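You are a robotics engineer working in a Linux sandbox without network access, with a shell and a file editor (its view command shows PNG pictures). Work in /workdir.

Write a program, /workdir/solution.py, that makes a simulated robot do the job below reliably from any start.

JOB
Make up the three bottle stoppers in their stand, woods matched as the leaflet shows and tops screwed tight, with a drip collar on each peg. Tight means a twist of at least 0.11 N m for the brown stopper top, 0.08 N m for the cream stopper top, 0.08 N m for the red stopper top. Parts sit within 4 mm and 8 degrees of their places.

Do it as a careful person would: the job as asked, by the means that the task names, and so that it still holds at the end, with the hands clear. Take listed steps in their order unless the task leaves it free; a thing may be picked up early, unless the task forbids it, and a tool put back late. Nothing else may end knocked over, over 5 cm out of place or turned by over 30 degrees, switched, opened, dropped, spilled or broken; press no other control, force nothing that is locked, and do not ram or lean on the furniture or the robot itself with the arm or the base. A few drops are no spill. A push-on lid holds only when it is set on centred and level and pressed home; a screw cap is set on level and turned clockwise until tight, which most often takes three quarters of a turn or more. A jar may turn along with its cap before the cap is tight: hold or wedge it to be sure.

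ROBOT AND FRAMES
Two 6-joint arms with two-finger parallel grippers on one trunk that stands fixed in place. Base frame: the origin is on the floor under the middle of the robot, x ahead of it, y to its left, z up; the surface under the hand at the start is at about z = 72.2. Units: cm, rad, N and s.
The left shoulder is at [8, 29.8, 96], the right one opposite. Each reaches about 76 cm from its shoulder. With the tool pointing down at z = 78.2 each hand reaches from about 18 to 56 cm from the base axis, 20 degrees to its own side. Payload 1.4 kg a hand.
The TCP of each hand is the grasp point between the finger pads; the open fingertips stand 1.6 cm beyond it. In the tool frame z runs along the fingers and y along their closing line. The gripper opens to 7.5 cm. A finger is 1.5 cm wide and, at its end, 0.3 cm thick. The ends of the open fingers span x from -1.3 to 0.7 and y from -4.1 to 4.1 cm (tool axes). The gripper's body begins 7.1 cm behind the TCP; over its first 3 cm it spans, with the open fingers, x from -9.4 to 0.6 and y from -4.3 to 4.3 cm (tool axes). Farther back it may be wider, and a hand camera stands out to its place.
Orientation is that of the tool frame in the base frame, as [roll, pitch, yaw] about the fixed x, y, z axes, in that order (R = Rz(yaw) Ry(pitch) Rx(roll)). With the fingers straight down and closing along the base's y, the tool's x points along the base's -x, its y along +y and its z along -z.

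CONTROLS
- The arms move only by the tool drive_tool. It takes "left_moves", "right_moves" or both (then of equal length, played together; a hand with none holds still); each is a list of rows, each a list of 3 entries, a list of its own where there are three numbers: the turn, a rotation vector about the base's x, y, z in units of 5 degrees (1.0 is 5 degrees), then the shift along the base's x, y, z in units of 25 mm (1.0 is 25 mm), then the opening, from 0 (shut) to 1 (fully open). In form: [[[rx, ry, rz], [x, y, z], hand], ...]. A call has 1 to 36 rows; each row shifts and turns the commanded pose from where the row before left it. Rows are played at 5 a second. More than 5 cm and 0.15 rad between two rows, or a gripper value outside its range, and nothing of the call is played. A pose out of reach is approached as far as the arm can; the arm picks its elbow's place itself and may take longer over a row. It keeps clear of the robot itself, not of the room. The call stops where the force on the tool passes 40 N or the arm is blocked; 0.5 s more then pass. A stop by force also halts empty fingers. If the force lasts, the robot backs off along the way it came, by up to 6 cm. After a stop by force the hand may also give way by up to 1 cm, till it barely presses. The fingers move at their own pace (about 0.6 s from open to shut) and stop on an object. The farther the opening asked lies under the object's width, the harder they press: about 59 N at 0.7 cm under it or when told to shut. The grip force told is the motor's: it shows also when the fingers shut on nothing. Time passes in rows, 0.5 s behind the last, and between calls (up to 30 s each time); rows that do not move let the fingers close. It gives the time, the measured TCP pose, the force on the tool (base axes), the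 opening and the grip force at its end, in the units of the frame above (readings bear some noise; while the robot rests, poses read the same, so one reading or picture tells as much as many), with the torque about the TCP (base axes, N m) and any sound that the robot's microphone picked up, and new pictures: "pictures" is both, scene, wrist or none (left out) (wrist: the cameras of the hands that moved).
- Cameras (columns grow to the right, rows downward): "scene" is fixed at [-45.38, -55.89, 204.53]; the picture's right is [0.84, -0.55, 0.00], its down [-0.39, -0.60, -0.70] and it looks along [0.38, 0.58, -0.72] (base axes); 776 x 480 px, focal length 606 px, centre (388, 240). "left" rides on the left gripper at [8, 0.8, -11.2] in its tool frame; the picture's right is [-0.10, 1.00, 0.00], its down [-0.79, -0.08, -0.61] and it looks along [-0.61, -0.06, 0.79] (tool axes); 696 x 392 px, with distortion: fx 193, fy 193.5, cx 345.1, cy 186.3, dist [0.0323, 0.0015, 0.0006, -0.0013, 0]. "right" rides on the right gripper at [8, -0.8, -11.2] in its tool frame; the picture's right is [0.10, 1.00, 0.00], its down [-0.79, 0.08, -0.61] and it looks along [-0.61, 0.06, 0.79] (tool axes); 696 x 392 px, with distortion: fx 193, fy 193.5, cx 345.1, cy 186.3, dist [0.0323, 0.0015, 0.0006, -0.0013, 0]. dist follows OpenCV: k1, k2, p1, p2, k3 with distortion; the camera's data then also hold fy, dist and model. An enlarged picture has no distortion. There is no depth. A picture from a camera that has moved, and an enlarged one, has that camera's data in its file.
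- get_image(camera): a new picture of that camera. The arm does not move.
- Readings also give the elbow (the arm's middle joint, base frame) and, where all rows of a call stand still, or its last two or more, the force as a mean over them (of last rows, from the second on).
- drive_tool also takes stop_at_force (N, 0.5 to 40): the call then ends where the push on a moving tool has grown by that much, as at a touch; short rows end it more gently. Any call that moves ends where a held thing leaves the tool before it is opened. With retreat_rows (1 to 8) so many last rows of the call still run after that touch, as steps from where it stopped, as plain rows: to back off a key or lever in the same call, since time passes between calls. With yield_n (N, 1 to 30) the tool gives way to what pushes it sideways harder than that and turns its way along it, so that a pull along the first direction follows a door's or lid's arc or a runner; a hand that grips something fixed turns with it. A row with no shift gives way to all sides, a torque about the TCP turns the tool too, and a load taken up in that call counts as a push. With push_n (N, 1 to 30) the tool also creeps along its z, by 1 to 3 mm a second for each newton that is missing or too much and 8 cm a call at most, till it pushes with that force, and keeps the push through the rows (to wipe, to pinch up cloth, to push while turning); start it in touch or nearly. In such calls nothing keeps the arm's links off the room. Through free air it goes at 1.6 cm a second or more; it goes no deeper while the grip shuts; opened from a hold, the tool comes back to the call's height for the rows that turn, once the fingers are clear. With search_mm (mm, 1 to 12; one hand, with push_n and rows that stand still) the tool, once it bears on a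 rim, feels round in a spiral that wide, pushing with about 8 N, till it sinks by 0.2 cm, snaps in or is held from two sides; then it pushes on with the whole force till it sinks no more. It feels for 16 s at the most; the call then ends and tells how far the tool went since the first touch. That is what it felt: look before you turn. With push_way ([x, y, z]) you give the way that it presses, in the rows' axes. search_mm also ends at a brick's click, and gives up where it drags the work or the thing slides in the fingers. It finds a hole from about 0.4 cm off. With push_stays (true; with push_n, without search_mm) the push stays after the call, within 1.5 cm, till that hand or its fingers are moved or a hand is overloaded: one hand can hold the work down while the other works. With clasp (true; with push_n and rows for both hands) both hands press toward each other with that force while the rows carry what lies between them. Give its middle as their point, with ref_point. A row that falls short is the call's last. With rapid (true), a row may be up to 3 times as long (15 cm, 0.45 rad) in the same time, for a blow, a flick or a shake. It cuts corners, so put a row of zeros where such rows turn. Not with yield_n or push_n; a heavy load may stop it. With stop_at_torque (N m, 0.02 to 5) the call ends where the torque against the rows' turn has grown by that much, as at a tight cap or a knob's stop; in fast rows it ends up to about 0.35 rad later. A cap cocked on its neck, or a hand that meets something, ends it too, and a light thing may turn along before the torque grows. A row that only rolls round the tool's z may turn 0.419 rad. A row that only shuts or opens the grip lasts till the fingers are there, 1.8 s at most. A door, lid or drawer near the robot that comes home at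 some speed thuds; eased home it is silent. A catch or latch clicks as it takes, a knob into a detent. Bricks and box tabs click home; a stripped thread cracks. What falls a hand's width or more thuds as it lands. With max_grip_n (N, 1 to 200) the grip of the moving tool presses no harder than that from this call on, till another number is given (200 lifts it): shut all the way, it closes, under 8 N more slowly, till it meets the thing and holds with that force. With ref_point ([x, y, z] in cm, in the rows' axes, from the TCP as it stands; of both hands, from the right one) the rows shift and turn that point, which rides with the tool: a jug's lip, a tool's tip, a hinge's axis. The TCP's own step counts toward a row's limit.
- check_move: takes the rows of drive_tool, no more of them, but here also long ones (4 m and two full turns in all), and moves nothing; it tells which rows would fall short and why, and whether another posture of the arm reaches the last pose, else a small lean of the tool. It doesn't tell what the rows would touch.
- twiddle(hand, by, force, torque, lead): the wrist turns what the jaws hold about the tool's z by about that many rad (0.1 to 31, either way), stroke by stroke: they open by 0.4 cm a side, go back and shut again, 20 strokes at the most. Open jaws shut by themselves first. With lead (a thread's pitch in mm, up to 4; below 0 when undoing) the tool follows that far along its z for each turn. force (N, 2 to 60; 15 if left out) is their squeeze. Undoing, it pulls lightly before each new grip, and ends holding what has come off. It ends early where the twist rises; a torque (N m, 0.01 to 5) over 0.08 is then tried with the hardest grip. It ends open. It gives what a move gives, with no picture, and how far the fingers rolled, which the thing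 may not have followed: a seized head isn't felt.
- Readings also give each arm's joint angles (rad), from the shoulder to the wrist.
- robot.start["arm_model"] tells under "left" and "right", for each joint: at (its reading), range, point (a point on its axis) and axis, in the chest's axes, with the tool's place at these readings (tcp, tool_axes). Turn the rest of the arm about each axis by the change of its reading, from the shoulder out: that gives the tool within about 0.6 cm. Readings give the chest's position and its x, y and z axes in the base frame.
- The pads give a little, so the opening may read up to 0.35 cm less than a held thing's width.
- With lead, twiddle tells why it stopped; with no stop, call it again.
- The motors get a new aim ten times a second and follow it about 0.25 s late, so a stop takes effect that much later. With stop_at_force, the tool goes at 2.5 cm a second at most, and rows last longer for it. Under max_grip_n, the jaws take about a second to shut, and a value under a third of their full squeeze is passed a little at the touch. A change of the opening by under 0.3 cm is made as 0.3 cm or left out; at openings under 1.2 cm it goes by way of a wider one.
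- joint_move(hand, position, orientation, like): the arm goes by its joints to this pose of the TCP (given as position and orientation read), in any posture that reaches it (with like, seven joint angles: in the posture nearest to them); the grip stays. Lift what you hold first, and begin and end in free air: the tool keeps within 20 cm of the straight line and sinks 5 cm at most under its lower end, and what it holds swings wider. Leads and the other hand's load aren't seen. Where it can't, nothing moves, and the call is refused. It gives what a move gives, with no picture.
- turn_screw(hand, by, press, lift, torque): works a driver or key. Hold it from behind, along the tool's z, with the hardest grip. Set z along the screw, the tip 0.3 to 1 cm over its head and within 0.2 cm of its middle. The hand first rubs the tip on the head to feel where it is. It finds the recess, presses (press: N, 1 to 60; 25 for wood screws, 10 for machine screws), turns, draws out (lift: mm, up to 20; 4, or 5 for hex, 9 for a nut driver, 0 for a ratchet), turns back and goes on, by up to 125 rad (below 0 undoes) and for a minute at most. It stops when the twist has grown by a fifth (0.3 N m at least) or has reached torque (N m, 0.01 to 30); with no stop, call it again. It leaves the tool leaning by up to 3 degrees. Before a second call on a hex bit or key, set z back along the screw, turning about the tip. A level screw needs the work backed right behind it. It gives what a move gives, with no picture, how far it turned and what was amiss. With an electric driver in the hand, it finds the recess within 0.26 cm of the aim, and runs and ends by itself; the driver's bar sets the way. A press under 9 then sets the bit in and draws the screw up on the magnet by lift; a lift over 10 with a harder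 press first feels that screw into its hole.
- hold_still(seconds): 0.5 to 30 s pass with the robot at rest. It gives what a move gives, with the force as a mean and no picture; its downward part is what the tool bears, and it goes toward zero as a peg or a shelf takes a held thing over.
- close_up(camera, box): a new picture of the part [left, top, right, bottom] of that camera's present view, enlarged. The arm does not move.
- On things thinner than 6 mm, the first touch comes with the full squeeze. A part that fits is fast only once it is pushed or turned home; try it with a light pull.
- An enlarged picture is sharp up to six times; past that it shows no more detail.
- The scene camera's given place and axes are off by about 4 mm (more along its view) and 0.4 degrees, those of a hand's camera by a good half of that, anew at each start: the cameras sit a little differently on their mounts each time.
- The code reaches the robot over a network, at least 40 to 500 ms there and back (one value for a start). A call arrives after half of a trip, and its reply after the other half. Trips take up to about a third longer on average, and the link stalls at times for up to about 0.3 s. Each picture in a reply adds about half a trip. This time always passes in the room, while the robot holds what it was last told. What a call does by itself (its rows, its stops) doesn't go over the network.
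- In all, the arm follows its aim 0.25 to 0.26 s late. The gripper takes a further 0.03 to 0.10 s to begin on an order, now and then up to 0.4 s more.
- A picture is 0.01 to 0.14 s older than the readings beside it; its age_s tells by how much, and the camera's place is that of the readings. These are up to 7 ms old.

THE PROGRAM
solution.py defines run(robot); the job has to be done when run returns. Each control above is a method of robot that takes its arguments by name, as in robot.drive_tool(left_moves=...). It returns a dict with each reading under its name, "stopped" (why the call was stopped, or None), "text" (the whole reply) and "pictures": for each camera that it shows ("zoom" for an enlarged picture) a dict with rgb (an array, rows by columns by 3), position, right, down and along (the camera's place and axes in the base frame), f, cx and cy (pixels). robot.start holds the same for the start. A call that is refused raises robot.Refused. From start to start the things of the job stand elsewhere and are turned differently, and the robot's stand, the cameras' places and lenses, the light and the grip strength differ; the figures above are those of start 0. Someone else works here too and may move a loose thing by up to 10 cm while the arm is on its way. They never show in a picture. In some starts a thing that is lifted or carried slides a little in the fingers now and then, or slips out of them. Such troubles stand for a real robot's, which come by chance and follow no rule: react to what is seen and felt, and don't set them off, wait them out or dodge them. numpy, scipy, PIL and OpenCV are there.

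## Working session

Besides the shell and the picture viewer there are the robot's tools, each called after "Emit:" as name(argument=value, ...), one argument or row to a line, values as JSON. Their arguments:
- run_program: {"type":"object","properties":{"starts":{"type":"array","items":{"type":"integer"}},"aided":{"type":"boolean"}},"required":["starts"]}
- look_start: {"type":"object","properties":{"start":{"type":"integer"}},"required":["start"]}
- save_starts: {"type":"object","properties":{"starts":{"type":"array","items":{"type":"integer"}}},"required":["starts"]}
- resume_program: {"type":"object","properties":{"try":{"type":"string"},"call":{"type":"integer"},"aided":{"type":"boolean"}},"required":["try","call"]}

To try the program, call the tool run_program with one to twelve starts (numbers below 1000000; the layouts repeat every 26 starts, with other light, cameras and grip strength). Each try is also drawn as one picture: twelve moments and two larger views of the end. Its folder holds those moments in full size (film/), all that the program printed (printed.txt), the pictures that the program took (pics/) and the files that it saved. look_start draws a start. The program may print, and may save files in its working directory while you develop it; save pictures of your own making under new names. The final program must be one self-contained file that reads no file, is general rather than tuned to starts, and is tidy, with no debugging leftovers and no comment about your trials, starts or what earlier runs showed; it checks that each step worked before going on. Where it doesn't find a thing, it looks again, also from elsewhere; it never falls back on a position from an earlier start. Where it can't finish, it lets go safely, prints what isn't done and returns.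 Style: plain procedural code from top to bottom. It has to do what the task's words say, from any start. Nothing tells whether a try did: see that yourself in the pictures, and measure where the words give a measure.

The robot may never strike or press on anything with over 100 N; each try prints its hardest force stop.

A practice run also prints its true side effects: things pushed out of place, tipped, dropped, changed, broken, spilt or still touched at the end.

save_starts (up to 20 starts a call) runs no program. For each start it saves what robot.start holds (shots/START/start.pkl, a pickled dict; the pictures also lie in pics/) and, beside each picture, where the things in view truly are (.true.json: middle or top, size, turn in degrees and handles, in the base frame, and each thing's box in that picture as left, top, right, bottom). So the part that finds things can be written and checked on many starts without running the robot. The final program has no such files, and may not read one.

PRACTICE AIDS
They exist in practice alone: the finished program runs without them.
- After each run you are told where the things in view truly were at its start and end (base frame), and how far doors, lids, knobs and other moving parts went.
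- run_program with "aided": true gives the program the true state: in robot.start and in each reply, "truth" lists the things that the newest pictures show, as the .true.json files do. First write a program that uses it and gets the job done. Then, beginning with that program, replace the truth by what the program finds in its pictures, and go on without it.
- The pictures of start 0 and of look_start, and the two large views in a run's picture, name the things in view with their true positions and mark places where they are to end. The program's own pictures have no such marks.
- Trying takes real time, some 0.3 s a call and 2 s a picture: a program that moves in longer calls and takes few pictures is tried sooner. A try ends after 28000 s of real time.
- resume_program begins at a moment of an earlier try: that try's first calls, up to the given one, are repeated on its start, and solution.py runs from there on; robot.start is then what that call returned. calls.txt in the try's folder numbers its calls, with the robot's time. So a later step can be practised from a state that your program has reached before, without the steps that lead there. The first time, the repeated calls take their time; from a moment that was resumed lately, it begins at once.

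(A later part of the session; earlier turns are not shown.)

```bash
cd /workdir && cat src/a_base.py src/b_vision.py
```

```text
"""Makes up three bottle stoppers in their stand and puts a drip collar on each peg.

Lengths are in cm. Unless said otherwise, places are in the board frame: its origin is the middle of the
parts board's top face, x points away from the robot, y to its left and z up. The hand cameras tie each
arm to that frame: every picture of the board, rack and stand refines a model of the arm's errors.
"""
import itertools
import math

import cv2
import numpy as np
from scipy.spatial.transform import Rotation

UP = np.array([0.0, 0.0, 1.0])
SIDE = {'left': 1.0, 'right': -1.0}
OTHER = {'left': 'right', 'right': 'left'}

# The robot: joint ranges, and what a hand carries, in tool axes.
JOINT_LOW = np.array([-2.58, -1.53, 0.42, -1.535, 0.035, -2.059])
JOINT_HIGH = np.array([3.01, 2.05, 3.05, 1.535, 3.106, 2.059])
WRIST_TO_TCP = np.array([4.4, 0.0, 16.63])
POINTING_DOWN = np.diag([-1.0, 1.0, -1.0])
FULL_OPENING = 7.5
FULL_GRIP = 59

# The furniture of the job.
BOARD_HEIGHT = 73.4
TABLE = -1.2
BOARD = (np.array([-16.0, -40.0, TABLE]), np.array([16.0, 40.0, 0.0]))
RACK = (np.array([-8.8, 20.7, 0.0]), np.array([8.8, 24.3, 4.0]))
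STAND = (np.array([-4.0, -13.5, 0.0]), np.array([4.0, 13.5, 4.2]))
LEAFLET = (np.array([-0.2, -21.3, -0.6]), np.array([14.0, 21.3, 30.2]))
LEAFLET_LEAN = math.radians(29.4)
HOLES = {'left': 5.8, 'middle': 0.0, 'right': -5.8}
PEGS = {'left': 11.0, 'right': -11.0}

# The leaflet's woods for each hole: the ring's, then the top's.
WOODS = {'left': ('cream', 'brown'), 'middle': ('red', 'cream'), 'right': ('brown', 'red')}
KIT = ([('cone', 'steel')] * 3 + [('ring', ring) for ring, _ in WOODS.values()]
       + [(top + ' top', top) for _, top in WOODS.values()] + [('collar', 'red')] * 2)

# The parts are solids of revolution: rows of radius and height, from the end that goes down.
BORE = [(0, 1.5), (0.4, 1.5), (0.4, 0)]
PROFILES = {
    'cone': [(0, 0), (0.23, 0), (0.95, 3.0), (1.0, 3.8), (1.24, 3.8), (1.24, 5.2), (0.39, 5.2), (0.39, 7.75),
             (0.3, 7.9), (0, 7.9)],
    'ring': [(0.44, 0), (1.58, 0), (1.58, 1.6), (0.44, 1.6)],
    'collar': [(1.62, 0), (2.38, 0), (2.38, 2.0), (1.62, 2.0)],
    'red top': BORE + [(1.29, 0), (1.33, 0.35), (1.52, 0.7), (1.65, 1.4), (1.7, 2.1), (1.69, 2.8), (1.56, 3.4),
                       (1.39, 3.7), (0, 3.7)],
    'brown top': BORE + [(1.29, 0), (1.28, 0.3), (1.13, 0.7), (1.17, 1.1), (1.39, 1.5), (1.7, 2.1), (1.79, 2.75),
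                         (1.67, 3.35), (1.32, 3.9), (0.71, 4.29), (0, 4.4)],
    'cream top': BORE + [(1.3, 0), (1.555, 0.55), (1.69, 1.3), (1.7, 2.1), (1.58, 2.9), (1.345, 3.7), (1.01, 4.35),
                         (0.58, 4.78), (0, 4.9)],
    'peg': [(0, 0), (1.5, 0), (1.5, 2.15), (1.3, 2.4), (0, 2.4)]}
# A stopper is a cone, a ring and a top in one; its top stands higher while it is loose.
TOP_HEIGHTS = {f'{state} {wood} stopper': (wood + ' top', height)
               for _, wood in WOODS.values() for state, height in (('loose', 7.2), ('tight', 6.8))}
PROFILES.update({shape: PROFILES['cone'][:6] + [(1.58, 5.2), (1.58, height)]
                 + [(r, z + height) for r, z in PROFILES[top][len(BORE):]] for shape, (top, height) in TOP_HEIGHTS.items()})
CONE_BANDS = (1.9, 2.0, 2.4, 2.5, 2.9, 3.0)

# For each kind of part: how high its foot is on its seat, and how high where it first meets the hole, stud or peg.
SEATED = {'cone': 0.4, 'ring': 5.6, 'top': 7.65, 'stopper': 0.4, 'collar': 4.2}
ENTRY = {'cone': 4.2, 'ring': 8.3, 'top': 8.3, 'stopper': 4.2, 'collar': 6.5}

world = {}
arms = {}


class Trouble(Exception):
    """A step did not work out; the caller looks again and tries anew."""


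# ---------------------------------------------------------------- geometry

def unit(v):
    return v / (np.linalg.norm(v, axis=-1, keepdims=True) + 1e-12)


def rotation(vector):
    """The matrix of a rotation vector, or the matrices of rows of them."""
    vector = np.array(vector, float)
    return cv2.Rodrigues(vector)[0] if vector.ndim == 1 else Rotation.from_rotvec(vector).as_matrix()


def rotation_vector(matrix):
    skew = np.array([matrix[2, 1] - matrix[1, 2], matrix[0, 2] - matrix[2, 0], matrix[1, 0] - matrix[0, 1]])
    if np.trace(matrix) < -0.99:
        return cv2.Rodrigues(np.array(matrix))[0].ravel()
    return unit(skew) * math.atan2(np.linalg.norm(skew), np.trace(matrix) - 1)


def about_axis(axis, angle):
    """The matrix (or matrices) of a turn about the x (0), y (1) or z (2) axis."""
    a, b = (axis + 1) % 3, (axis + 2) % 3
    matrix = np.zeros(np.shape(angle) + (3, 3))
    matrix[..., axis, axis] = 1
    matrix[..., a, a] = matrix[..., b, b] = np.cos(angle)
    matrix[..., b, a] = np.sin(angle)
    matrix[..., a, b] = -matrix[..., b, a]
    return matrix


def about_x(angle):
    return about_axis(0, angle)


def about_y(angle):
    return about_axis(1, angle)


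def about_z(angle):
    return about_axis(2, angle)


def tool_axes(heading, lean):
    """Tool axes with a level closing line; the fingers lean from straight down toward the heading (degrees)."""
    return about_z(np.radians(heading)) @ about_y(-np.radians(lean)) @ POINTING_DOWN


def direction(heading, tilt):
    """The unit vector that is tilted from straight up toward the heading (degrees)."""
    return about_z(np.radians(heading)) @ about_y(np.radians(tilt)) @ UP


def angle_between(a, b):
    return math.degrees(math.atan2(np.linalg.norm(np.cross(a, b)), np.dot(a, b)))


def swing(a, b):
    """The shortest rotation that takes direction a to direction b."""
    pivot = np.cross(a, b)
    if np.linalg.norm(pivot) < 1e-6:
        pivot = np.cross(a, [0.3, 0.9, 0.1])
    return rotation(unit(pivot) * math.radians(angle_between(a, b)))


def compose(a, b):
    """Pose b, given in frame a. A pose is a pair of a position and a matrix of axes, or of stacks of them."""
    return a[0] + (a[1] @ b[0][..., None])[..., 0], a[1] @ b[1]


def inverse(a):
    back = np.swapaxes(a[1], -1, -2)
    return -(back @ a[0][..., None])[..., 0], back


def shifted(pose, step):
    return pose[0] + step, pose[1]


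def turned(pose, point, matrix):
    return point + matrix @ (pose[0] - point), matrix @ pose[1]


def difference(a, b):
    """The shift and the rotation vector that lead from pose a to pose b."""
    return np.r_[b[0] - a[0], rotation_vector(b[1] @ a[1].T)]


def nudged(pose, change):
    return pose[0] + change[:3], rotation(change[3:6]) @ pose[1]


def box_distance(points, box):
    out = np.maximum(box[0] - points, points - box[1])
    return np.linalg.norm(np.maximum(out, 0), axis=-1) + np.minimum(out.max(-1), 0)


def in_stand_axes(points):
    return (points - world['stand'][0]) @ world['stand'][1]


def surface_height(points, margin=0.0):
    """The height of the table, the board, the rack or the stand under each point."""
    height = np.full(points.shape[:-1], TABLE)
    for places, (low, high) in ((points, BOARD), (points, RACK), (in_stand_axes(points), STAND)):
        height[((places[..., :2] > low[:2] + margin) & (places[..., :2] < high[:2] - margin)).all(-1)] = high[2]
    return height


def furniture_distance(points):
    return np.min([points[..., 2] - TABLE, box_distance(points, BOARD), box_distance(points, RACK),
                   box_distance(in_stand_axes(points), STAND)], 0)


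def on_stand(y, z):
    return compose(world['stand'], (np.array([0.0, y, z]), np.eye(3)))


def kind(shape):
    return shape.split()[-1]


def seat_pose(shape, place):
    """The pose of a part at the left, middle or right place for its kind."""
    return on_stand((PEGS if shape == 'collar' else HOLES)[place], SEATED[kind(shape)])


def stack_at(place):
    """The parts that sit at a hole, from the bottom up."""
    stack = [part for part in world['parts'] if part['place'] == place and part['shape'] != 'collar']
    return sorted(stack, key=lambda part: SEATED[kind(part['shape'])])


# ---------------------------------------------------------------- the arms' kinematics and errors

def link_frames(hand, q, errors=None):
    """The frames from the arm's foot to its TCP; errors holds a small shift and turn ahead of each joint."""
    side, q = SIDE[hand], q.T
    links = [(about_z(-side * q[0]), (2, 0, 0)), (about_y(q[1]), (0, 0, 26.4)),
             (about_y(q[2] - math.pi / 2), (24.5, 0, 6)), (about_y(q[3] - math.pi / 2), (0, 0, -7.4)),
             (about_x(side * (q[4] - math.pi / 2)), (0, 0, 0)), (about_z(side * q[5]) @ POINTING_DOWN, WRIST_TO_TCP)]
    position, axes = np.array([6, 30 * side, 96.0]), np.eye(3)
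    frames = []
    for i, (turn, offset) in enumerate(links):
        if errors is not None:
            position, axes = position + axes @ errors[i, :3], axes @ rotation(errors[i, 3:])
        frames.append((position, axes))
        axes = axes @ turn
        position = position + axes @ offset
    return frames + [(position, axes)]


def solve_joints(hand, pose):
    """The joint angles for a pose (or many) as the motors read it; not numbers beyond the arm's length."""
    side = SIDE[hand]
    x, y, z = np.moveaxis(pose[0] - pose[1] @ WRIST_TO_TCP - (6, 30 * side, 96.0), -1, 0)
    swivel = np.arctan2(y, x)
    m = np.moveaxis(about_z(-swivel) @ pose[1] @ POINTING_DOWN, (-2, -1), (0, 1))
    pitch, yaw, roll = np.arctan2(m[0, 2], m[2, 2]), np.arcsin(np.clip(-m[1, 2], -1, 1)), np.arctan2(m[1, 0], m[1, 1])
    out, high = np.hypot(x, y) - 2 + 7.4 * np.sin(pitch), z + 7.4 * np.cos(pitch)
    forearm = math.hypot(24.5, 6)
    bend = (out ** 2 + high ** 2 - 26.4 ** 2 - forearm ** 2) / (2 * 26.4 * forearm)
    bend = np.arccos(np.where(np.abs(bend) <= 1, bend, np.nan))
    upper = np.arctan2(out, high) - np.arctan2(forearm * np.sin(bend), 26.4 + forearm * np.cos(bend))
    elbow = bend + math.atan2(6, 24.5)
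    return np.stack([-side * swivel, upper, elbow, pitch + math.pi - upper - elbow,
                     side * yaw + math.pi / 2, side * roll], -1)


def joint_room(q):
    """How far the joints are from their ends. A nearly straight elbow gains little reach, so its room counts half."""
    return np.nan_to_num(np.minimum((q - JOINT_LOW) * (1, 1, 0.5, 1, 1, 1), JOINT_HIGH - q).min(-1), nan=-1.0)


def correction(hand, q):
    """The pose that takes what the motors read at these angles to the true place in the board frame."""
    return compose(link_frames(hand, q, arms[hand]['errors'])[-1], inverse(link_frames(hand, q)[-1]))


def shoulder(hand):
    return np.array([6, 30 * SIDE[hand], 96.0]) + arms[hand]['errors'][0, :3]


def rough_joints(hand, pose):
    """The joint angles that bring the TCP about to a true pose (or many), heeding the chief errors only."""
    errors = arms[hand]['errors']
    foot = np.array([6, 30 * SIDE[hand], 96.0])
    turn = rotation(errors[0, 3:])
    q = solve_joints(hand, ((pose[0] - foot - errors[0, :3]) @ turn + foot, turn.T @ pose[1]))
    return q - (0, errors[1, 4], errors[2, 4], errors[3, 4], SIDE[hand] * errors[4, 3], SIDE[hand] * errors[5, 5])


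def reach(hand, pose):
    """The joint angles and the reading that bring the TCP truly to a pose."""
    q = rough_joints(hand, pose)
    for _ in range(3):
        reading = compose(inverse(correction(hand, q if np.isfinite(q).all() else arms[hand]['q'])), pose)
        q = solve_joints(hand, reading)
    return q, reading


def tool_pose(hand):
    return compose(correction(hand, arms[hand]['q']), arms[hand]['reading'])


def expected_eye(hand, q, given):
    """The true pose of a hand camera whose given pose was read at q, and how it depends on the errors."""
    errors = arms[hand]['errors']
    frames = link_frames(hand, q, errors)
    position, axes = compose(frames[-1], compose(inverse(link_frames(hand, q)[-1]), given))
    tool = frames[-1][1]
    position, axes = position + tool @ errors[6, :3], rotation(tool @ errors[6, 3:]) @ axes
    slopes = np.zeros((6, 7, 6))
    for i, (origin, frame) in enumerate(frames[:-1] + [(position, tool)]):
        slopes[:3, i, :3] = frame if i else np.eye(3)
        slopes[:3, i, 3:] = np.cross(frame.T, position - origin).T
        slopes[3:, i, 3:] = frame
    return (position, axes), slopes.reshape(6, 42)


def calibrate(hand):
    """Fits the arm's errors to the camera poses that were measured so far; later ones count for more."""
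    arm = arms[hand]
    spread = np.tile([0.12, 0.12, 0.12, 0.008, 0.008, 0.008], (7, 1))
    spread[0] = arm['foot_spread']
    spread[3, 4], spread[4, 3], spread[5, 5], spread[5, 2] = 0.06, 0.04, 0.07, 0.4
    spread[6] = *arm['mount_spread'], 0.005, 0.005, 0.005
    mean = np.zeros((7, 6))
    mean[0] = arm['foot']
    mean[6, :3] = arm['mount']
    for _ in range(3 if len(arm['sightings']) < 8 else 1):
        matrix = np.diag(spread.ravel() ** -2.0)
        vector = matrix @ (mean - arm['errors']).ravel()
        for age, (q, given, seen, information) in enumerate(arm['sightings'][::-1]):
            eye, slopes = expected_eye(hand, q, given)
            noise = np.diag([0.03 ** 2] * 3 + [0.0012 ** 2] * 3) * (1 + age / 6)
            weight = np.linalg.inv(np.linalg.inv(information) + noise)
            miss = difference(eye, seen)
            weight /= 1 + (miss @ weight @ miss) / 40 * (len(arm['sightings']) >= 8)
            matrix += slopes.T @ weight @ slopes
            vector += slopes.T @ weight @ miss
        arm['doubt'] = np.linalg.inv(matrix)
        arm['errors'] = arm['errors'] + (arm['doubt'] @ vector).reshape(7, 6)


# ---------------------------------------------------------------- talking to the robot

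def take_readings(reply):
    for hand, arm in arms.items():
        if hand + '_position' in reply:
            roll, pitch, yaw = reply[hand + '_orientation']
            arm['reading'] = np.array(reply[hand + '_position'], float), about_z(yaw) @ about_y(pitch) @ about_x(roll)
            arm['q'] = np.delete(np.array(reply[hand + '_joint angles'], float), 2)
            arm['width'] = reply[hand + '_width']


def call(control, **arguments):
    try:
        reply = getattr(world['robot'], control)(**arguments)
    except world['robot'].Refused as refusal:
        raise Trouble(f'{control} was refused: {refusal}') from refusal
    take_readings(reply)
    dev_call(control, arguments, reply)  #dev
    return reply


def begin(robot):
    world.clear()
    world.update(robot=robot, stand=(np.array([6.0, 0.0, 0.0]), np.eye(3)), leaflet=None,
                 parts=[dict(shape=shape, wood=wood, pose=None, place=None, sure=True) for shape, wood in KIT])
    for hand in SIDE:
        arms[hand] = dict(errors=np.zeros((7, 6)), sightings=[], mount=np.zeros(3), mount_spread=np.full(3, 0.25),
                          foot=np.array([-47, 0, -BOARD_HEIGHT, 0, 0, 0]), opening=FULL_OPENING, held=None,
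                          foot_spread=np.array([20, 20, 0.7, 0.008, 0.008, 0.1]))
        calibrate(hand)
    take_readings(robot.start)
    for arm in arms.values():
        arm['aim'] = arm['reading']


def drive(hand, readings, pace=1.0, rests=1, **options):
    """Drives the aim through poses given as readings; tells the reply of the last call."""
< truncated lines 356-366 >
...st(), share] for s in steps]
    for first in range(0, len(rows), 36):
        reply = call('drive_tool', pictures='none', **{hand + '_moves': rows[first:first + 36]}, **options)
        if reply['stopped']:
            arm['aim'] = arm['reading']
            raise Trouble(f"the {hand} arm was stopped: {reply['stopped']}")
    arm['aim'] = aims[-1]
    return reply
# ---------------------------------------------------------------- cameras

def make_view(picture):
    u, _, v = np.linalg.svd(np.array([picture['right'], picture['down'], picture['along']], float).T)
    return dict(eye=(np.array(picture['position'], float), u @ v), rgb=picture['rgb'],
                focal=np.array([picture['f'], picture.get('fy', picture['f'])]),
                centre=np.array([picture['cx'], picture['cy']]), lens=np.array(picture.get('dist', [0.0] * 5)),
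                smooth=cv2.GaussianBlur(picture['rgb'].astype(np.float32), (0, 0), 0.8),
                blocked=np.zeros(picture['rgb'].shape[:2], np.uint8), gradients={}, enlarged=False)


def bend_rays(view, x, y):
    k1, k2, p1, p2 = view['lens'][:4]
    r2 = x * x + y * y
    gain = 1 + k1 * r2 + k2 * r2 * r2
    return x * gain + 2 * p1 * x * y + p2 * (r2 + 2 * x * x), y * gain + p1 * (r2 + 2 * y * y) + 2 * p2 * x * y


def project(view, points, eye=None):
    position, axes = eye or view['eye']
    local = (points - position) @ axes
    depth = np.maximum(local[..., 2], 0.25 * np.linalg.norm(local, axis=-1))
    return np.stack(bend_rays(view, local[..., 0] / depth, local[..., 1] / depth), -1) * view['focal'] + view['centre']


def rays(view, pixels):
    goal = (pixels - view['centre']) / view['focal']
    flat = goal.copy()
    for _ in range(12):
        flat += 0.7 * (goal - np.stack(bend_rays(view, flat[..., 0], flat[..., 1]), -1))
    return unit(np.concatenate([flat, np.ones_like(flat[..., :1])], -1) @ view['eye'][1].T)


def sample(image, pixels):
    flat = pixels.reshape(-1, 2).astype(np.float32)
    rows = np.resize(flat, (len(flat) // 512 + 1, 512, 2)) if len(flat) else np.zeros((1, 512, 2), np.float32)
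    values = cv2.remap(image, rows[..., 0], rows[..., 1], cv2.INTER_LINEAR, borderMode=cv2.BORDER_REPLICATE)
    return values.reshape(-1, *image.shape[2:])[:len(flat)].reshape(*pixels.shape[:-1], *image.shape[2:])


def in_frame(view, pixels):
    high, wide = view['blocked'].shape
    inside = (pixels > 3).all(-1) & (pixels < (wide - 4, high - 4)).all(-1)
    return inside & (sample(view['blocked'], pixels) == 0)


def in_picture(view, points):
    return in_frame(view, project(view, points))


def behind_box(origin, points, box):
    with np.errstate(divide='ignore', invalid='ignore'):
        a, b = (box[0] + 0.05 - origin) / (points - origin), (box[1] - 0.05 - origin) / (points - origin)
    enter, leave = np.minimum(a, b).max(-1), np.maximum(a, b).min(-1)
    return (enter < leave) & (enter < 0.995) & (leave > 0)


def in_sight(view, points):
    """Which points the picture shows, with the hand, the board, the rack and the stand in the way."""
    origin = view['eye'][0]
    hidden = behind_box(origin, points, RACK) | behind_box(origin, points, BOARD)
    return in_picture(view, points) & ~hidden & ~behind_box(in_stand_axes(origin), in_stand_axes(points), STAND)


def hand_view(hand, picture):
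    """A hand camera's picture, placed by the arm's model, with the pixels that the gripper covers marked."""
    view = make_view(picture)
    arm = arms[hand]
    view.update(hand=hand, q=arm['q'], given=view['eye'], width=arm['width'], reading=arm['reading'],
                tool=tool_pose(hand))
    view['eye'] = expected_eye(hand, arm['q'], view['given'])[0]
    half = arm['width'] / 2
    solids = [list(itertools.product((1.6, -9.4), (-6.3, 6.3), (-5.7, -9.0))),
              list(itertools.product((1.0, -8.0), (-4.5, 4.5), (-9.0, -14.0)))]
    for side in (-1, 1):
        solids.append([(x, side * (half + out), z) for x, z, thick in
                       ((0.9, 1.8, 0.5), (-0.7, 1.8, 0.5), (0.9, -4.5, 2.6), (0.9, -6.0, 2.6), (-9.4, -4.2, 1.0))
                       for out in (-0.05, thick)])
    for corners in solids:
        pixels = project(view, view['tool'][0] + np.array(corners) @ view['tool'][1].T)
        cv2.fillConvexPoly(view['blocked'], cv2.convexHull(np.round(pixels).astype(np.int32)), 255)
    return view


def unmasked(view):
    """The view for a thing that lies between the fingers."""
    return dict(view, blocked=np.zeros_like(view['blocked']))


def photograph(hand):
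    return hand_view(hand, call('get_image', camera=hand)['pictures'][hand])


def board_grey(view):
    if 'grey' not in view:
        points = np.array([(x, y, 0.0) for x in np.arange(-15, 15.1, 1.5) for y in np.arange(-39, 39.1, 1.5)])
        seen = sample(view['smooth'], project(view, points[in_sight(view, points)]))
        view['grey'] = np.median(seen, 0) if len(seen) > 40 else None
    return view['grey']


def close_up(view, point, radius):
    """An enlarged picture round a point, taken from where the view was taken."""
    size = np.array(view['blocked'].shape[::-1], float)
    half = size / size[1] * np.clip(1.15 * radius * view['focal'][0] / np.linalg.norm(point - view['eye'][0])
                                    / (unit(point - view['eye'][0]) @ view['eye'][1][:, 2]) ** 2, size[1] / 12, size[1] / 3)
    centre = np.clip(project(view, point), half, size - half)
    box = [int(round(v)) for v in (*(centre - half), *(centre + half))]
    zoom = hand_view(view['hand'], call('close_up', camera=view['hand'], box=box)['pictures']['zoom'])
    return dict(zoom, grey=board_grey(view), enlarged=True)


# ---------------------------------------------------------------- edges

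def edge_normals(view, points, tangents):
    pixels = project(view, points)
    along = unit(project(view, points + 0.02 * tangents) - pixels)
    return pixels, np.stack([along[:, 1], -along[:, 0]], -1)


def find_edges(view, pixels, normals, span):
    """How far along each normal the likeliest edge lies within span pixels, and how strong it is."""
    offsets = np.arange(-math.ceil(span) - 1, math.ceil(span) + 1.1, 0.5)
    along = np.stack([-normals[:, 1], normals[:, 0]], -1)[:, None]
    line = pixels[:, None] + offsets[None, :, None] * normals[:, None]
    profile = sum(sample(view['smooth'], line + k * along) for k in (-1.5, 0, 1.5)) / 3
    steep = np.linalg.norm(profile[:, 2:] - profile[:, :-2], axis=2) * 100 / (50 + profile[:, 1:-1].mean(2))
    before, here, after = steep[:, :-2], steep[:, 1:-1], steep[:, 2:]
    offsets = offsets[2:-2]
    merit = np.minimum(here, 25) * (here >= before) * (here > after) * np.exp(-(offsets / span) ** 2)
    pick = np.arange(len(pixels)), merit.argmax(1)
    finer = 0.25 * (before[pick] - after[pick]) / np.minimum(before[pick] - 2 * here[pick] + after[pick], -1e-6)
    return offsets[pick[1]] + np.clip(finer, -0.5, 0.5), here[pick] * (merit[pick] > 0)


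def robust_step(slopes, offsets, trust, scale, stiffness, pull):
    """The change that moves a model onto its edges, heeding strays little, and what the edges tell of it."""
    change = np.zeros(len(pull))
    for _ in range(5):
        weight = trust / (1 + ((offsets - slopes @ change) / scale) ** 2)
        information = slopes.T @ (slopes * weight[:, None])
        change = np.linalg.solve(information + stiffness, slopes.T @ (weight * offsets) + stiffness @ pull)
    return change, information, offsets - slopes @ change


def box_edges(box, step, with_foot=False):
    """Rows of point, tangent and the two faces' normals along the edges of a box."""
    rows = []
    for axis, ends in itertools.product(range(3), itertools.product((0, 1), repeat=2)):
        across = [i for i in range(3) if i != axis]
        if across[1] == 2 and ends[1] == 0 and not with_foot:
            continue
        count = max(1, int((box[1][axis] - box[0][axis]) / step))
        for share in (np.arange(count) + 0.5) / count:
            point = box[0] + share * (box[1] - box[0])
            point[across] = [box[end][i] for i, end in zip(across, ends)]
            rows.append(np.r_[point, np.eye(3)[axis], np.ravel([np.eye(3)[i] * (2 * e - 1) for i, e in zip(across, ends)])])
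    return np.array(rows)


def hole_edges(centre, radius):
    return np.array([np.r_[centre + radius * direction(a, 90), direction(a + 90, 90), UP, UP] for a in range(0, 360, 24)])


BOARD_EDGES = np.vstack([box_edges(BOARD, 1.0), box_edges(RACK, 0.8)]
                        + [hole_edges(np.array([x, 22.5, 4.0]), 0.98) for x in (-7, 0, 7)])
STAND_EDGES = np.vstack([box_edges(STAND, 0.6)] + [hole_edges(np.array([0, y, 4.2]), 0.95) for y in HOLES.values()])


def placed_edges(edges, pose):
    edges = (edges.reshape(-1, 3) @ pose[1].T).reshape(-1, 12)
    edges[:, :3] += pose[0]
    return edges


def stand_edges():
    return placed_edges(STAND_EDGES, world['stand'])


def visible_edges(view, edges):
    back = unit(view['eye'][0] - edges[:, :3])
    facing = np.maximum((back * edges[:, 6:9]).sum(1), (back * edges[:, 9:]).sum(1))
    return edges[(facing > 0.05) & in_sight(view, edges[:, :3])]


def track(view, spans, expected, doubt):
    """Moves the view's eye till the furniture fits the picture; tells the number and share of edges met."""
    everything = np.vstack([BOARD_EDGES, stand_edges()])
    stiffness = np.linalg.inv(doubt)
    for span in spans:
        edges = visible_edges(view, everything)
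        if len(edges) < 25:
            return 0, 0.0, None
        pixels, normals = edge_normals(view, edges[:, :3], edges[:, 3:6])
        offsets, strength = find_edges(view, pixels, normals, span)
        moved = project(view, edges[:, :3], nudged_eyes(view['eye'], 1e-4 * np.eye(6)))
        slopes = ((moved - pixels) * normals).sum(2).T / 1e-4
        change, information, rest = robust_step(slopes, offsets, 1.0 * (strength > 4), 0.17 * span, stiffness,
                                                difference(view['eye'], expected))
        view['eye'] = nudged(view['eye'], change)
    met = (strength > 4) & (np.abs(rest) < 0.7)
    return met.sum(), met.mean(), information + np.diag([0.1] * 3 + [10] * 3)


def nudged_eyes(eye, changes):
    return eye[0] + changes[:, None, :3], rotation(changes[:, 3:]) @ eye[1]


def best_changes(view, changes, blur, count):
    """Those changes of the camera's pose that lay the furniture's edges on the strongest gradients."""
    soft = cv2.GaussianBlur(view['smooth'], (0, 0), blur) * blur
    free = cv2.erode(np.uint8(view['blocked'] == 0), np.ones((5, 5), np.uint8), borderValue=0)[..., None]
    edges = np.vstack([BOARD_EDGES, stand_edges()])[::2]
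    eyes = nudged_eyes(view['eye'], changes)
    pixels = project(view, edges[:, :3], eyes)
    along = unit(project(view, edges[:, :3] + 0.02 * edges[:, 3:6], eyes) - pixels)
    across = (sample(cv2.Sobel(soft, -1, 1, 0) * free, pixels) * along[..., 1:]
              - sample(cv2.Sobel(soft, -1, 0, 1) * free, pixels) * along[..., :1])
    back = eyes[0] - edges[:, :3]
    front = np.maximum((back * edges[:, 6:9]).sum(2), (back * edges[:, 9:]).sum(2)) > 0
    scores = (np.minimum(np.linalg.norm(across, axis=2), 120) * front).sum(1)
    return changes[np.argsort(scores)[::-1][:count]]


def scatter(doubt, count):
    """Changes that cover a covariance, the first of them zero."""
    draws = np.random.default_rng(0).standard_normal((count, len(doubt)))
    draws[0] = 0
    return draws @ np.linalg.cholesky(doubt).T


def sight(view):
    """Measures where a hand's picture was taken from and refines the arm's model with it."""
    hand = view['hand']
    expected, slopes = expected_eye(hand, view['q'], view['given'])
    doubt = slopes @ arms[hand]['doubt'] @ slopes.T + np.diag([0.12 ** 2] * 3 + [0.005 ** 2] * 3)
    blur = np.sqrt(np.trace(doubt[:3, :3]) + 400 * np.trace(doubt[3:, 3:]))
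    view['eye'] = expected
    starts, spans = np.zeros((1, 6)), (5, 3, 2, 2)
    if blur > 0.6:
        starts, spans = scatter(doubt, 800), (12, 8, 8, 6, 5, 4, 3, 2, 2)
        if blur > 8:
            shifts = [np.r_[x, y, 0, 0, 0, yaw] for x in np.arange(-16, 16.1, 2) for y in np.arange(-20, 20.1, 2)
                      for yaw in (-0.1, 0, 0.1)]
            leans = scatter(np.diag([0.5, 0.5, 0.5, 0.04, 0.04, 0.04]) ** 2, 60)
            leans[:, :3] += np.cross(leans[:, 3:], [0, 0, expected[0][2]] - 0.7 * expected[0][2] * expected[1][:, 2] * (1, 1, 0))
            starts = (best_changes(view, np.array(shifts), 6, 50)[:, None] + leans).reshape(-1, 6)
        starts = np.vstack([np.zeros(6), best_changes(view, starts, 3, 4 if blur <= 8 else 10)])
    trials = []
    for start in starts:
        view['eye'] = nudged(expected, start)
        trials.append((*track(view, spans, expected, doubt), view['eye']))
    count, share, information, seen = max(trials, key=lambda trial: trial[0] * trial[1])
    miss = difference(expected, seen)
    good = count > (120 if blur > 2 else 40) and share > 0.6 and miss @ np.linalg.solve(doubt, miss) < 30
    dev_log('sight', hand, good, round(blur, 2), count, round(share, 2), miss * [1, 1, 1, 57, 57, 57], miss @ np.linalg.solve(doubt, miss))  #dev
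    if good:
        arms[hand]['sightings'] = arms[hand]['sightings'][-59:] + [(view['q'], view['given'], seen, information)]
        calibrate(hand)
    view['eye'] = expected_eye(hand, view['q'], view['given'])[0]
    view['tool'] = compose(correction(hand, view['q']), view['reading'])
    return good


def measure_mount(hand, views):
    """Finds how the camera sits on the hand from the dark fingertips, against the brightest of the pictures."""
    bright = np.max([view['smooth'].max(2) for view in views], 0)
    view = views[0]
    eye = compose(inverse(view['reading']), view['given'])
    tips = np.array([[0.65, side * (view['width'] / 2 + 0.17), 1.57] for side in (-1, 1)])
    seen = []
    for pixel in project(view, tips, eye):
        patch = sample(bright, pixel + np.stack(np.meshgrid(np.arange(-18, 18, 0.25), np.arange(-14, 22, 0.25)), -1))
        low, high = np.percentile(patch, (3, 60))
        labels = cv2.connectedComponents(np.uint8(patch < (low + high) / 2))[1]
        rows, columns = np.nonzero((labels > 0) & np.isin(labels, labels[-1]))
        if high < low + 40 or len(rows) == 0 or rows.min() == 0:
            return
        seen.append(pixel + (columns[rows < rows.min() + 12].mean() / 4 - 18, rows.min() / 4 - 14))
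    mount = np.zeros(3)
    for _ in range(3):
        pixels = project(view, tips, shifted(eye, mount))
        slopes = np.array([(project(view, tips, shifted(eye, mount + 0.01 * e)) - pixels).ravel() / 0.01 for e in np.eye(3)])
        mount += np.linalg.lstsq(slopes.T, (seen - pixels).ravel(), rcond=None)[0]
    dev_log('mount', hand, mount, (seen - pixels).ravel(), arms[hand]['errors'][6, :3])  #dev
    if np.linalg.norm(mount) < 1.0:
        arms[hand].update(mount=mount, mount_spread=np.full(3, 0.04))
        calibrate(hand)
```

```bash
cd /workdir && sed -n 352,373p src/a_base.py && cat src/c_parts.py src/c_search.py
```

```text
def drive(hand, readings, pace=1.0, rests=1, **options):
    """Drives the aim through poses given as readings; tells the reply of the last call."""
    arm = arms[hand]
    share = float(np.clip(arm['opening'] / FULL_OPENING, 0, 1))
    stops = [arm['aim']] + list(readings)
    legs = [difference(a, b) for a, b in zip(stops, stops[1:])]
    marks = np.cumsum([0] + [max(np.linalg.norm(leg[:3]) / 3.8, np.linalg.norm(leg[3:]) / 0.14, 1e-6) / pace for leg in legs])
    aims = stops[:1]
    for mark in np.linspace(0, marks[-1], math.ceil(marks[-1]) + 1)[1:]:
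        i = min(np.searchsorted(marks, mark), len(legs)) - 1
        aims.append(nudged(stops[i], legs[i] * (mark - marks[i]) / (marks[i + 1] - marks[i])))
    steps = [difference(a, b) for a, b in zip(aims, aims[1:])] + [np.zeros(6)] * rests
    rows = [[(s[3:] / math.radians(5)).tolist(), (s[:3] / 2.5).tolist(), share] for s in steps]
    for first in range(0, len(rows), 36):
        reply = call('drive_tool', pictures='none', **{hand + '_moves': rows[first:first + 36]}, **options)
        if reply['stopped']:
            arm['aim'] = arm['reading']
            raise Trouble(f"the {hand} arm was stopped: {reply['stopped']}")
    arm['aim'] = aims[-1]
    return reply
# ---------------------------------------------------------------- the look of a part

def distance_table(profile):
    """The distance to a solid of revolution, by height (from -8) and radius, in steps of a millimetre."""
    corners = np.float32(np.add(profile, (0, 8)))
    return np.array([[-cv2.pointPolygonTest(corners, (r / 10, z / 10), True) for r in range(90)] for z in range(240)])


def outline_table(profile, bands):
    """Where a solid may show edges: rows of radius, height and normals along its sides, and round its rims."""
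    corners = np.array(profile, float)
    steps = np.roll(corners, -1, 0) - corners
    normals = unit(steps[:, ::-1] * (1, -1))
    sides, rims = [], []
    for corner, step, before, after in zip(corners, steps, np.roll(normals, 1, 0), normals):
        count = round(np.linalg.norm(step) / 0.3) if after[0] > 0.15 else 0
        sides += [(*corner + step * (i + 0.5) / count, *after, way) for i in range(count) for way in (-1, 1)]
        circles = [(corner, before, before @ after < 0.8)] if corner[0] > 0 else []
        circles += [(corner + step * (z - corner[1]) / step[1], after, True) for z in bands if 0 < z - corner[1] < step[1]]
        for place, normal, sharp in circles:
            count = round(place[0] * 2 * math.pi / 0.33)
            rims += [(*place, *normal, *after, sharp, 2 * math.pi * (i + 0.5) / count) for i in range(count)]
    return np.array(sides), np.array(rims)


DISTANCES = {shape: distance_table(profile) for shape, profile in PROFILES.items()}
OUTLINES = {shape: outline_table(profile, CONE_BANDS if kind(shape) in ('cone', 'stopper') else ())
            for shape, profile in PROFILES.items()}


def local_distance(points, shape):
    rows = np.clip(np.rint(points[..., 2] * 10) + 80, 0, 239).astype(int)
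    return DISTANCES[shape][rows, np.minimum(np.rint(np.hypot(points[..., 0], points[..., 1]) * 10), 89).astype(int)]


def part_distance(points, shape, pose):
    return local_distance((points - pose[0]) @ pose[1], shape)


def length(shape):
    return max(z for _, z in PROFILES[shape])


def middle(shape, pose):
    return pose[0] + pose[1][..., 2] * length(shape) / 2


def reversed_pose(shape, pose):
    return compose(pose, (length(shape) * UP, about_x(math.pi)))


def round_axis(radius, height, angle):
    return np.stack(np.broadcast_arrays(radius * np.cos(angle), radius * np.sin(angle), height), -1)


def skin(shape):
    """Points all round a part, in its own frame."""
    return np.vstack([round_axis(r, z, np.arange(12) * math.pi / 6) for r, z in PROFILES[shape] if r > 0])


def outline(shape, pose, origin):
    """The points and tangents of a part's edges as seen from origin, and which of them it does not hide itself."""
    sides, rims = OUTLINES[shape]
    eye = ((origin - pose[0])[..., None, :] @ pose[1])
    far, bearing, high = np.hypot(eye[..., 0], eye[..., 1]) + 1e-6, np.arctan2(eye[..., 1], eye[..., 0]), eye[..., 2]
    r, z, out, up, way = sides.T
    graze = (out * r + up * (z - high)) / (out * far)
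    angle = bearing + way * np.arccos(np.clip(graze, -1, 1))
    points, tangents, shown = [round_axis(r, z, angle)], [round_axis(-up, out, angle)], [np.abs(graze) < 1]
    r, z, out, up, next_out, next_up, sharp, angle = rims.T
    one, two = [a * (far * np.cos(angle) - r) + b * (high - z) > 0 for a, b in ((out, up), (next_out, next_up))]
    points.append(round_axis(r, z, bearing + angle))
    tangents.append(round_axis(1, 0, bearing + angle + math.pi / 2))
    shown.append((one != two) | (one & (sharp > 0)))
    points, shown = np.concatenate(points, -2), np.concatenate(shown, -1)
    back = unit(eye - points)
    for step in (0.25, 0.5, 0.9, 1.4, 2.0, 2.7, 3.5, 4.5, 5.5):
        shown &= local_distance(points + step * back, shape) > -0.06
    axes = np.swapaxes(pose[1], -1, -2)
    return pose[0][..., None, :] + points @ axes, np.concatenate(tangents, -2) @ axes, shown


def hidden_by(others, points, origin):
    """Which points lie behind any of the other things, given as shape and pose."""
    hidden = np.zeros(len(points), bool)
    back = unit(origin - points)
    for shape, pose in others:
        nearest = ((middle(shape, pose) - points) * back).sum(1)
        steps = np.maximum(nearest[:, None] + np.arange(-4, 4.1, 0.4), 0.3)
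        hidden |= (part_distance(points[:, None] + steps[..., None] * back[:, None], shape, pose) < 0.03).any(1)
    return hidden


def fit_edges(edges_of, pose, views, doubt, spans):
    """Moves a thing from its expected pose till its edges fit the pictures, searching so many cm to either side.

    Each of several pictures may be a little off. Tells the pose, the share of edges met and their number.
    """
    expected, slips = pose, np.zeros((len(views), 3))
    stiffness = np.eye(6 + slips.size) / (0.07 if len(views) > 1 else 1e-3) ** 2
    stiffness[:6, :6] = np.linalg.inv(doubt)
    share, count = 0.0, 0
    for span in spans:
        slopes, rows = [], []
        for i, view in enumerate(views):
            points, tangents = edges_of(shifted(pose, slips[i]), view)
            if len(points) < 8:
                continue
            pixels, normals = edge_normals(view, points, tangents)
            across = ((project(view, points + 1e-3 * np.eye(3)[:, None]) - pixels) * normals).sum(2).T / 1e-3
            scale = np.linalg.norm(across, axis=1)
            offsets, strength = find_edges(view, pixels, normals, max(span * np.median(scale), 1.5))
            noise = np.hypot(0.4, 0.012 * scale)
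            slopes.append(np.c_[across, np.cross(points - pose[0], across), np.kron(np.eye(len(views))[i], across)]
                          / noise[:, None])
            rows.append(np.c_[offsets / noise, np.clip(strength / 6 - 0.3, 0, 1), np.maximum(span * scale, 1.5) / noise])
        if not rows:
            break
        offsets, trust, width = np.vstack(rows).T
        change, _, rest = robust_step(np.vstack(slopes), offsets, 0.3 * trust, 0.3 * width, stiffness,
                                      np.r_[difference(pose, expected), -slips.ravel()])
        pose, slips = nudged(pose, change), slips + change[6:].reshape(-1, 3)
        share, count = (trust * np.exp(-(rest / 2) ** 2)).mean(), len(rest)
    return pose, share, count


def fit_part(shape, pose, views, doubt, spans=(0.5, 0.5, 0.4, 0.3, 0.25, 0.2, 0.15, 0.15), others=()):
    """Fits a part to the pictures; the doubt is about its middle, and the others may hide some of it."""
    to_foot = -length(shape) / 2 * UP, np.eye(3)
    others = [other for other in others if np.linalg.norm(other[1][0] - pose[0]) < 12]

    def edges_of(centre, view):
        points, tangents, shown = outline(shape, compose(centre, to_foot), view['eye'][0])
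        shown &= in_sight(view, points) & ~hidden_by(others, points, view['eye'][0])
        return points[shown], tangents[shown]

    centre, share, count = fit_edges(edges_of, (middle(shape, pose), pose[1]), views, doubt, spans)
    return compose(centre, to_foot), share, count
# ---------------------------------------------------------------- finding the parts

# The ways that each shape may lie: the tilt of its axis, and into how many headings that is split.
POSTURES = {'cone': ((0, 1), (64, 30), (77, 30), (91, 30)), 'ring': ((0, 1), (36, 10), (65, 12), (90, 16)),
            'collar': ((0, 1), (26, 10), (60, 12), (90, 16)), 'red top': ((0, 1), (80, 14), (105, 14), (180, 1)),
            'brown top': ((0, 1), (72, 18), (100, 18)), 'cream top': ((0, 1), (70, 14), (90, 18), (110, 14))}
POSTURES.update({shape: ((75, 45), (84, 45)) for shape in TOP_HEIGHTS})

# The woods and the steel against the grey board: logarithms of red to green, green to blue and brightness.
COLOURS = {'red': (0.72, 0.18, -0.45), 'brown': (0.3, 0.2, -0.57), 'cream': (0.06, 0.11, 0.35), 'steel': (0.03, 0.0, -0.2)}
COLOUR_SPREADS = {'red': (0.13, 0.1, 0.2), 'brown': (0.06, 0.08, 0.2), 'cream': (0.04, 0.05, 0.22), 'steel': (0.06, 0.07, 0.4)}


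def known_things(but=()):
    """The shapes and poses of the pegs and of the parts whose places are known."""
    return ([('peg', on_stand(y, STAND[1][2])) for y in PEGS.values()]
            + [(part['shape'], part['pose']) for part in world['parts']
               if part['pose'] is not None and not any(part is other for other in but)])


def gradients(view, blur):
    """The products of a picture's gradients across and down, relative to its brightness."""
    if blur not in view['gradients']:
        soft = cv2.GaussianBlur(view['smooth'], (0, 0), blur)
        gain = 100 / (50 + soft.mean(2, keepdims=True)) * math.hypot(blur, 1.1) / 8
        across, down = cv2.Sobel(soft, -1, 1, 0) * gain, cv2.Sobel(soft, -1, 0, 1) * gain
        view['gradients'][blur] = np.dstack([(across * across).sum(2), (across * down).sum(2), (down * down).sum(2)])
    return view['gradients'][blur]


def search_on_table(score, centre, spread):
    """The x, y and turn within the spread round a centre that get the best score."""
    draws = np.random.default_rng(0).uniform(-1, 1, (9000, 3))
    trials = centre + draws * spread
    for count, shrink in ((12, 0.1), (6, 0.03), (3, 0.01)):
        best = trials[np.argsort(-score(trials))[:count]]
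        trials = (best[:, None] + draws[:150] * spread * shrink).reshape(-1, 3)
    scores = score(trials)
    return trials[scores.argmax()], scores.max()


def find_leaflet(views):
    """Finds the leaflet's easel as the white sheet behind the board."""
    rim = [(way, z) for way in (-1, 1) for z in np.arange(1, 20, 2.0) / 15 - 1] + [(y, -1) for y in np.arange(-0.95, 1, 0.1)]
    inner, outer = [np.array([(0, y * (21.06 + out), 15 + z * (15 + out)) for y, z in rim]) for out in (-0.5, 0.5)]
    views = [view for view in views if in_picture(view, np.array([[27, y, 1.0] for y in range(-20, 21, 5)])).sum() > 2]

    def frames(trials):
        return trials * (1, 1, 0) + (TABLE + 0.63) * UP, about_z(trials[..., 2]) @ about_y(LEAFLET_LEAN)

    def score(trials):
        places, axes = frames(trials)
        total = np.zeros(len(trials))
        for view in views:
            pixels = [project(view, places[:, None] + points @ np.swapaxes(axes, 1, 2)) for points in (inner, outer)]
            white, beside = [sample(view['smooth'], p)[..., 2] for p in pixels]
            free = in_frame(view, pixels[0]) & in_frame(view, pixels[1])
            total += (np.clip((white - beside) / (white + beside + 40), -0.15, 0.15) * free).sum(1)
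        return total

    best, merit = search_on_table(score, np.array([26.0, 0, 0]), np.array([9, 22, 0.45]))
    dev_log('leaflet', best, merit, len(views))  #dev
    if merit > 3:
        world['leaflet'] = frames(best)


def busy_pixels(view, known):
    """Where a picture shows edges that no known thing accounts for, and where it can't tell."""
    tensor = gradients(view, 0.7)
    busy = np.clip(np.sqrt(tensor[..., 0] + tensor[..., 2]) / 8 - 0.6, 0, 1)
    edges = visible_edges(view, np.vstack([BOARD_EDGES, stand_edges(), box_edges(RACK, 1.0, True),
                                           placed_edges(box_edges(STAND, 1.0, True), world['stand'])]))
    for a, b in zip(*[np.int32(np.rint(project(view, edges[:, :3] + way * edges[:, 3:6]))) for way in (-0.55, 0.55)]):
        cv2.line(busy, a, b, 0, 5)
    covered = view['blocked'].copy()
    solids = [pose[0] + skin(shape) @ pose[1].T for shape, pose in known]
    if world['leaflet'] is not None:
        sheet = np.array([(0, y, z) for y in np.linspace(-21.3, 21.3, 9) for z in (-0.9, 5, 10, 15)])
        solids.append(world['leaflet'][0] + sheet @ world['leaflet'][1].T)
    for points in solids:
        ahead = points[unit(points - view['eye'][0]) @ view['eye'][1][:, 2] > 0.3]
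        if len(ahead) > 2:
            cv2.fillConvexPoly(covered, cv2.convexHull(np.int32(np.rint(project(view, ahead)))), 255)
    busy[cv2.dilate(covered, np.ones((7, 7), np.uint8)) > 0] = 0
    return busy, covered


def busy_spots(views, known):
    """Places on the board and the table where the pictures agree on something lying or standing, the surest first."""
    grid = np.stack(np.meshgrid(np.arange(-18.5, 32, 0.25), np.arange(-52, 58, 0.25), [0.0], indexing='ij'), -1)[:, :, 0]
    grid[..., 2] = surface_height(grid)
    total, weight = np.zeros((2, 3) + grid.shape[:2])
    for view in views:
        busy, covered = busy_pixels(view, known)
        for level, height in enumerate((1.3, 3.5, 6.3)):
            points = grid + height * UP
            pixels, far = project(view, points), np.linalg.norm(points - view['eye'][0], axis=-1)
            seen = np.float32(in_sight(view, points) & (far < 55) & (sample(covered, pixels) == 0))
            shown = cv2.GaussianBlur(seen, (0, 0), 5)
            density = cv2.GaussianBlur(sample(busy, pixels) * seen, (0, 0), 5) / (shown + 0.01) * 25 / far
            trust = shown ** 3 * (25 / far) ** 2
            total[level] += trust * np.log(1 + density / 0.02)
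            weight[level] += trust
    low, half_way, high = total / (weight + 0.2)
    vote = np.float32(np.maximum(low, 1.1 * np.minimum(half_way, high)))
    vote -= 0.8 * np.maximum(*[cv2.morphologyEx(vote, cv2.MORPH_OPEN, np.ones(line, np.uint8)) for line in ((1, 99), (99, 1))])
    world['vote'] = vote  #dev
    peaks = (vote == cv2.dilate(vote, np.ones((13, 13), np.uint8))) & (vote > 0.5)
    return list(grid[peaks][np.argsort(-vote[peaks])] + 1.4 * UP)


def best_views(views, point, count):
    """The sharpest pictures of a place, each from another side."""
    around = point + np.array([[0, 0, 0], [2, 0, 0], [-2, 0, 0], [0, 2, 0], [0, -2, 0], [0, 0, 3]])
    merits = [in_sight(view, around).mean() ** 3 * view['focal'][0] / np.linalg.norm(view['eye'][0] - point) for view in views]
    chosen = []
    for i in np.argsort(merits)[::-1]:
        if merits[i] > 1 and all(np.linalg.norm(views[i]['eye'][0] - other['eye'][0]) > 2 for other in chosen):
            chosen.append(views[i])
    return chosen[:count]


def likely_poses(shape, spot, views, count):
    """The resting poses round a spot in which a shape lays its edges on the strongest gradients, with their scores."""
    axes = np.array([about_z(2 * math.pi * i / ways) @ about_y(math.radians(tilt))
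                     for tilt, ways in POSTURES[shape] for i in range(ways)])
    half = axes[:, :, 2] * length(shape) / 2
    reach_out = max(2.0, 0.38 * length(shape))
    steps = np.array([(x, y, 0.0) for x in np.arange(-reach_out, reach_out + 0.1, 0.4)
                      for y in np.arange(-reach_out, reach_out + 0.1, 0.4) if math.hypot(x, y) < reach_out + 0.2])
    hull = skin(shape)[::2] @ np.swapaxes(axes, 1, 2) - half[:, None]
    centres = spot * (1, 1, 0) + steps + np.zeros((len(axes), 1, 1))
    centres[..., 2] = (surface_height(centres[:, :, None] + hull[:, None], 0.3) - hull[:, None, :, 2]).max(-1)
    usual = np.median(centres, 1)
    scores = np.zeros(centres.shape[:2])
    for view in views:
        points, tangents, shown = outline(shape, (usual - half, axes), view['eye'][0])
        which = np.nonzero(shown & in_sight(view, points) & (np.arange(shown.shape[1]) % 2 == 0))
        pixels, normals = edge_normals(view, points[which], tangents[which])
        shifts = project(view, centres) - project(view, usual)[:, None]
        blur = float(np.clip(round(0.13 * view['focal'][0] / np.linalg.norm(view['eye'][0] - spot)), 1, 8))
        tensor = sample(gradients(view, blur), np.float32(pixels)[:, None] + np.float32(shifts)[which[0]])
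        x, y = np.float32(normals.T)[:, :, None]
        across = tensor[..., 0] * x * x + 2 * tensor[..., 1] * x * y + tensor[..., 2] * y * y
        strength = np.sqrt(np.maximum(3 * across - 2 * (tensor[..., 0] + tensor[..., 2]), 0))
        scores += np.float32(which[0] == np.arange(len(axes))[:, None]) @ (strength / (strength + 7) - 0.3)
    best = []
    for i in np.argsort(-scores.max(1)):
        if len(best) < count and all(angle_between(axes[i, :, 2], pose[1][:, 2]) > 40 for _, pose in best):
            best.append((scores[i].max(), (centres[i, scores[i].argmax()] - half[i], axes[i])))
    return best


def colour_of(shape, pose, views):
    """The colour of a part's outer faces that look up, against the board's grey."""
    corners = np.array(PROFILES[shape], float)
    steps = np.roll(corners, -1, 0) - corners
    angles = np.arange(16) * math.pi / 8
    faces = [(corner + step * share, unit(step[::-1] * (1, -1))) for corner, step in zip(corners, steps)
             for share in (0.35, 0.65) if step[1] >= 0 and np.linalg.norm(step) > 0.5]
    points = pose[0] + np.vstack([round_axis(*place, angles) for place, _ in faces]) @ pose[1].T
    normals = np.vstack([round_axis(*normal, angles) for _, normal in faces]) @ pose[1].T
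    colours = []
    for view in views:
        good = ((unit(view['eye'][0] - points) * normals).sum(1) > 0.35) & in_sight(view, points)
        good &= normals[:, 2] > min(0.4, normals[good, 2].max(initial=0) - 0.1)
        if good.sum() > 4 and board_grey(view) is not None:
            red, green, blue = np.log((np.median(sample(view['smooth'], project(view, points[good])), 0) + 3)
                                      / board_grey(view))
            colours.append((red - green, green - blue, (red + green + blue) / 3))
    return np.median(colours, 0) if colours else None


def colour_miss(colour, wood):
    return 3.0 if colour is None else float(np.linalg.norm((colour - COLOURS[wood]) / COLOUR_SPREADS[wood]))


LOOSE = np.diag([0.5, 0.5, 0.3, 0.2, 0.2, 0.2]) ** 2
ENOUGH = {'cone': 0.32, 'ring': 0.45, 'top': 0.45, 'stopper': 0.32, 'collar': 0.45}


def candidates(views, wanted, known, spots):
    """Fitted parts of the wanted kinds at the spots, the most convincing first."""
    found = []
    for spot in spots:
        near = best_views(views, spot, 4)
        guesses = [(score, shape, pose) for shape in sorted({shape for shape, _ in wanted})
                   for score, pose in likely_poses(shape, spot, near, 3)] if len(near) > 1 else []
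        for score, shape, pose in guesses:
            if score <= max(0.0, 0.25 * max(guess[0] for guess in guesses)):
                continue
            pose, share, count = fit_part(shape, pose, near, LOOSE, others=known)
            colour = colour_of(shape, pose, near)
            for wood in {wood for kind, wood in wanted if kind == shape}:
                miss = 0.0 if kind(shape) == 'stopper' else colour_miss(colour, wood)
                merit = share * min(1.0, count / 120) - 0.07 * max(0.0, miss - 2) - 0.005 * miss
                found.append((merit - ENOUGH[kind(shape)], shape, wood, pose))
    return sorted(found, key=lambda fit: -fit[0])


def rests_freely(shape, pose):
    """Whether a part at this pose lies on something and sinks into nothing."""
    points = np.vstack([pose[0] + skin(shape) @ pose[1].T, middle(shape, pose)])
    gap = furniture_distance(points).min()
    for other, place in known_things():
        gap = min(gap, part_distance(points, other, place).min())
        if np.linalg.norm(middle(other, place) - middle(shape, pose)) < 1.4:
            return False
    return -0.45 < gap < 0.5


def lost_parts():
    return [part for part in world['parts'] if part['pose'] is None and all(arm['held'] is not part for arm in arms.values())]


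def recognise(views, spots):
    """Gives the lost parts the poses of what is found at the spots."""
    wanted = [(part['shape'], part['wood']) for part in lost_parts()]
    for merit, shape, wood, pose in candidates(views, wanted, known_things(), spots):
        takers = [part for part in lost_parts() if (part['shape'], part['wood']) == (shape, wood)]
        if merit > 0 and takers and rests_freely(shape, pose):
            takers[0]['pose'] = pose
            dev_log('found', wood, shape, middle(shape, pose), 'axis', pose[1][:, 2], 'merit', merit)  #dev
```

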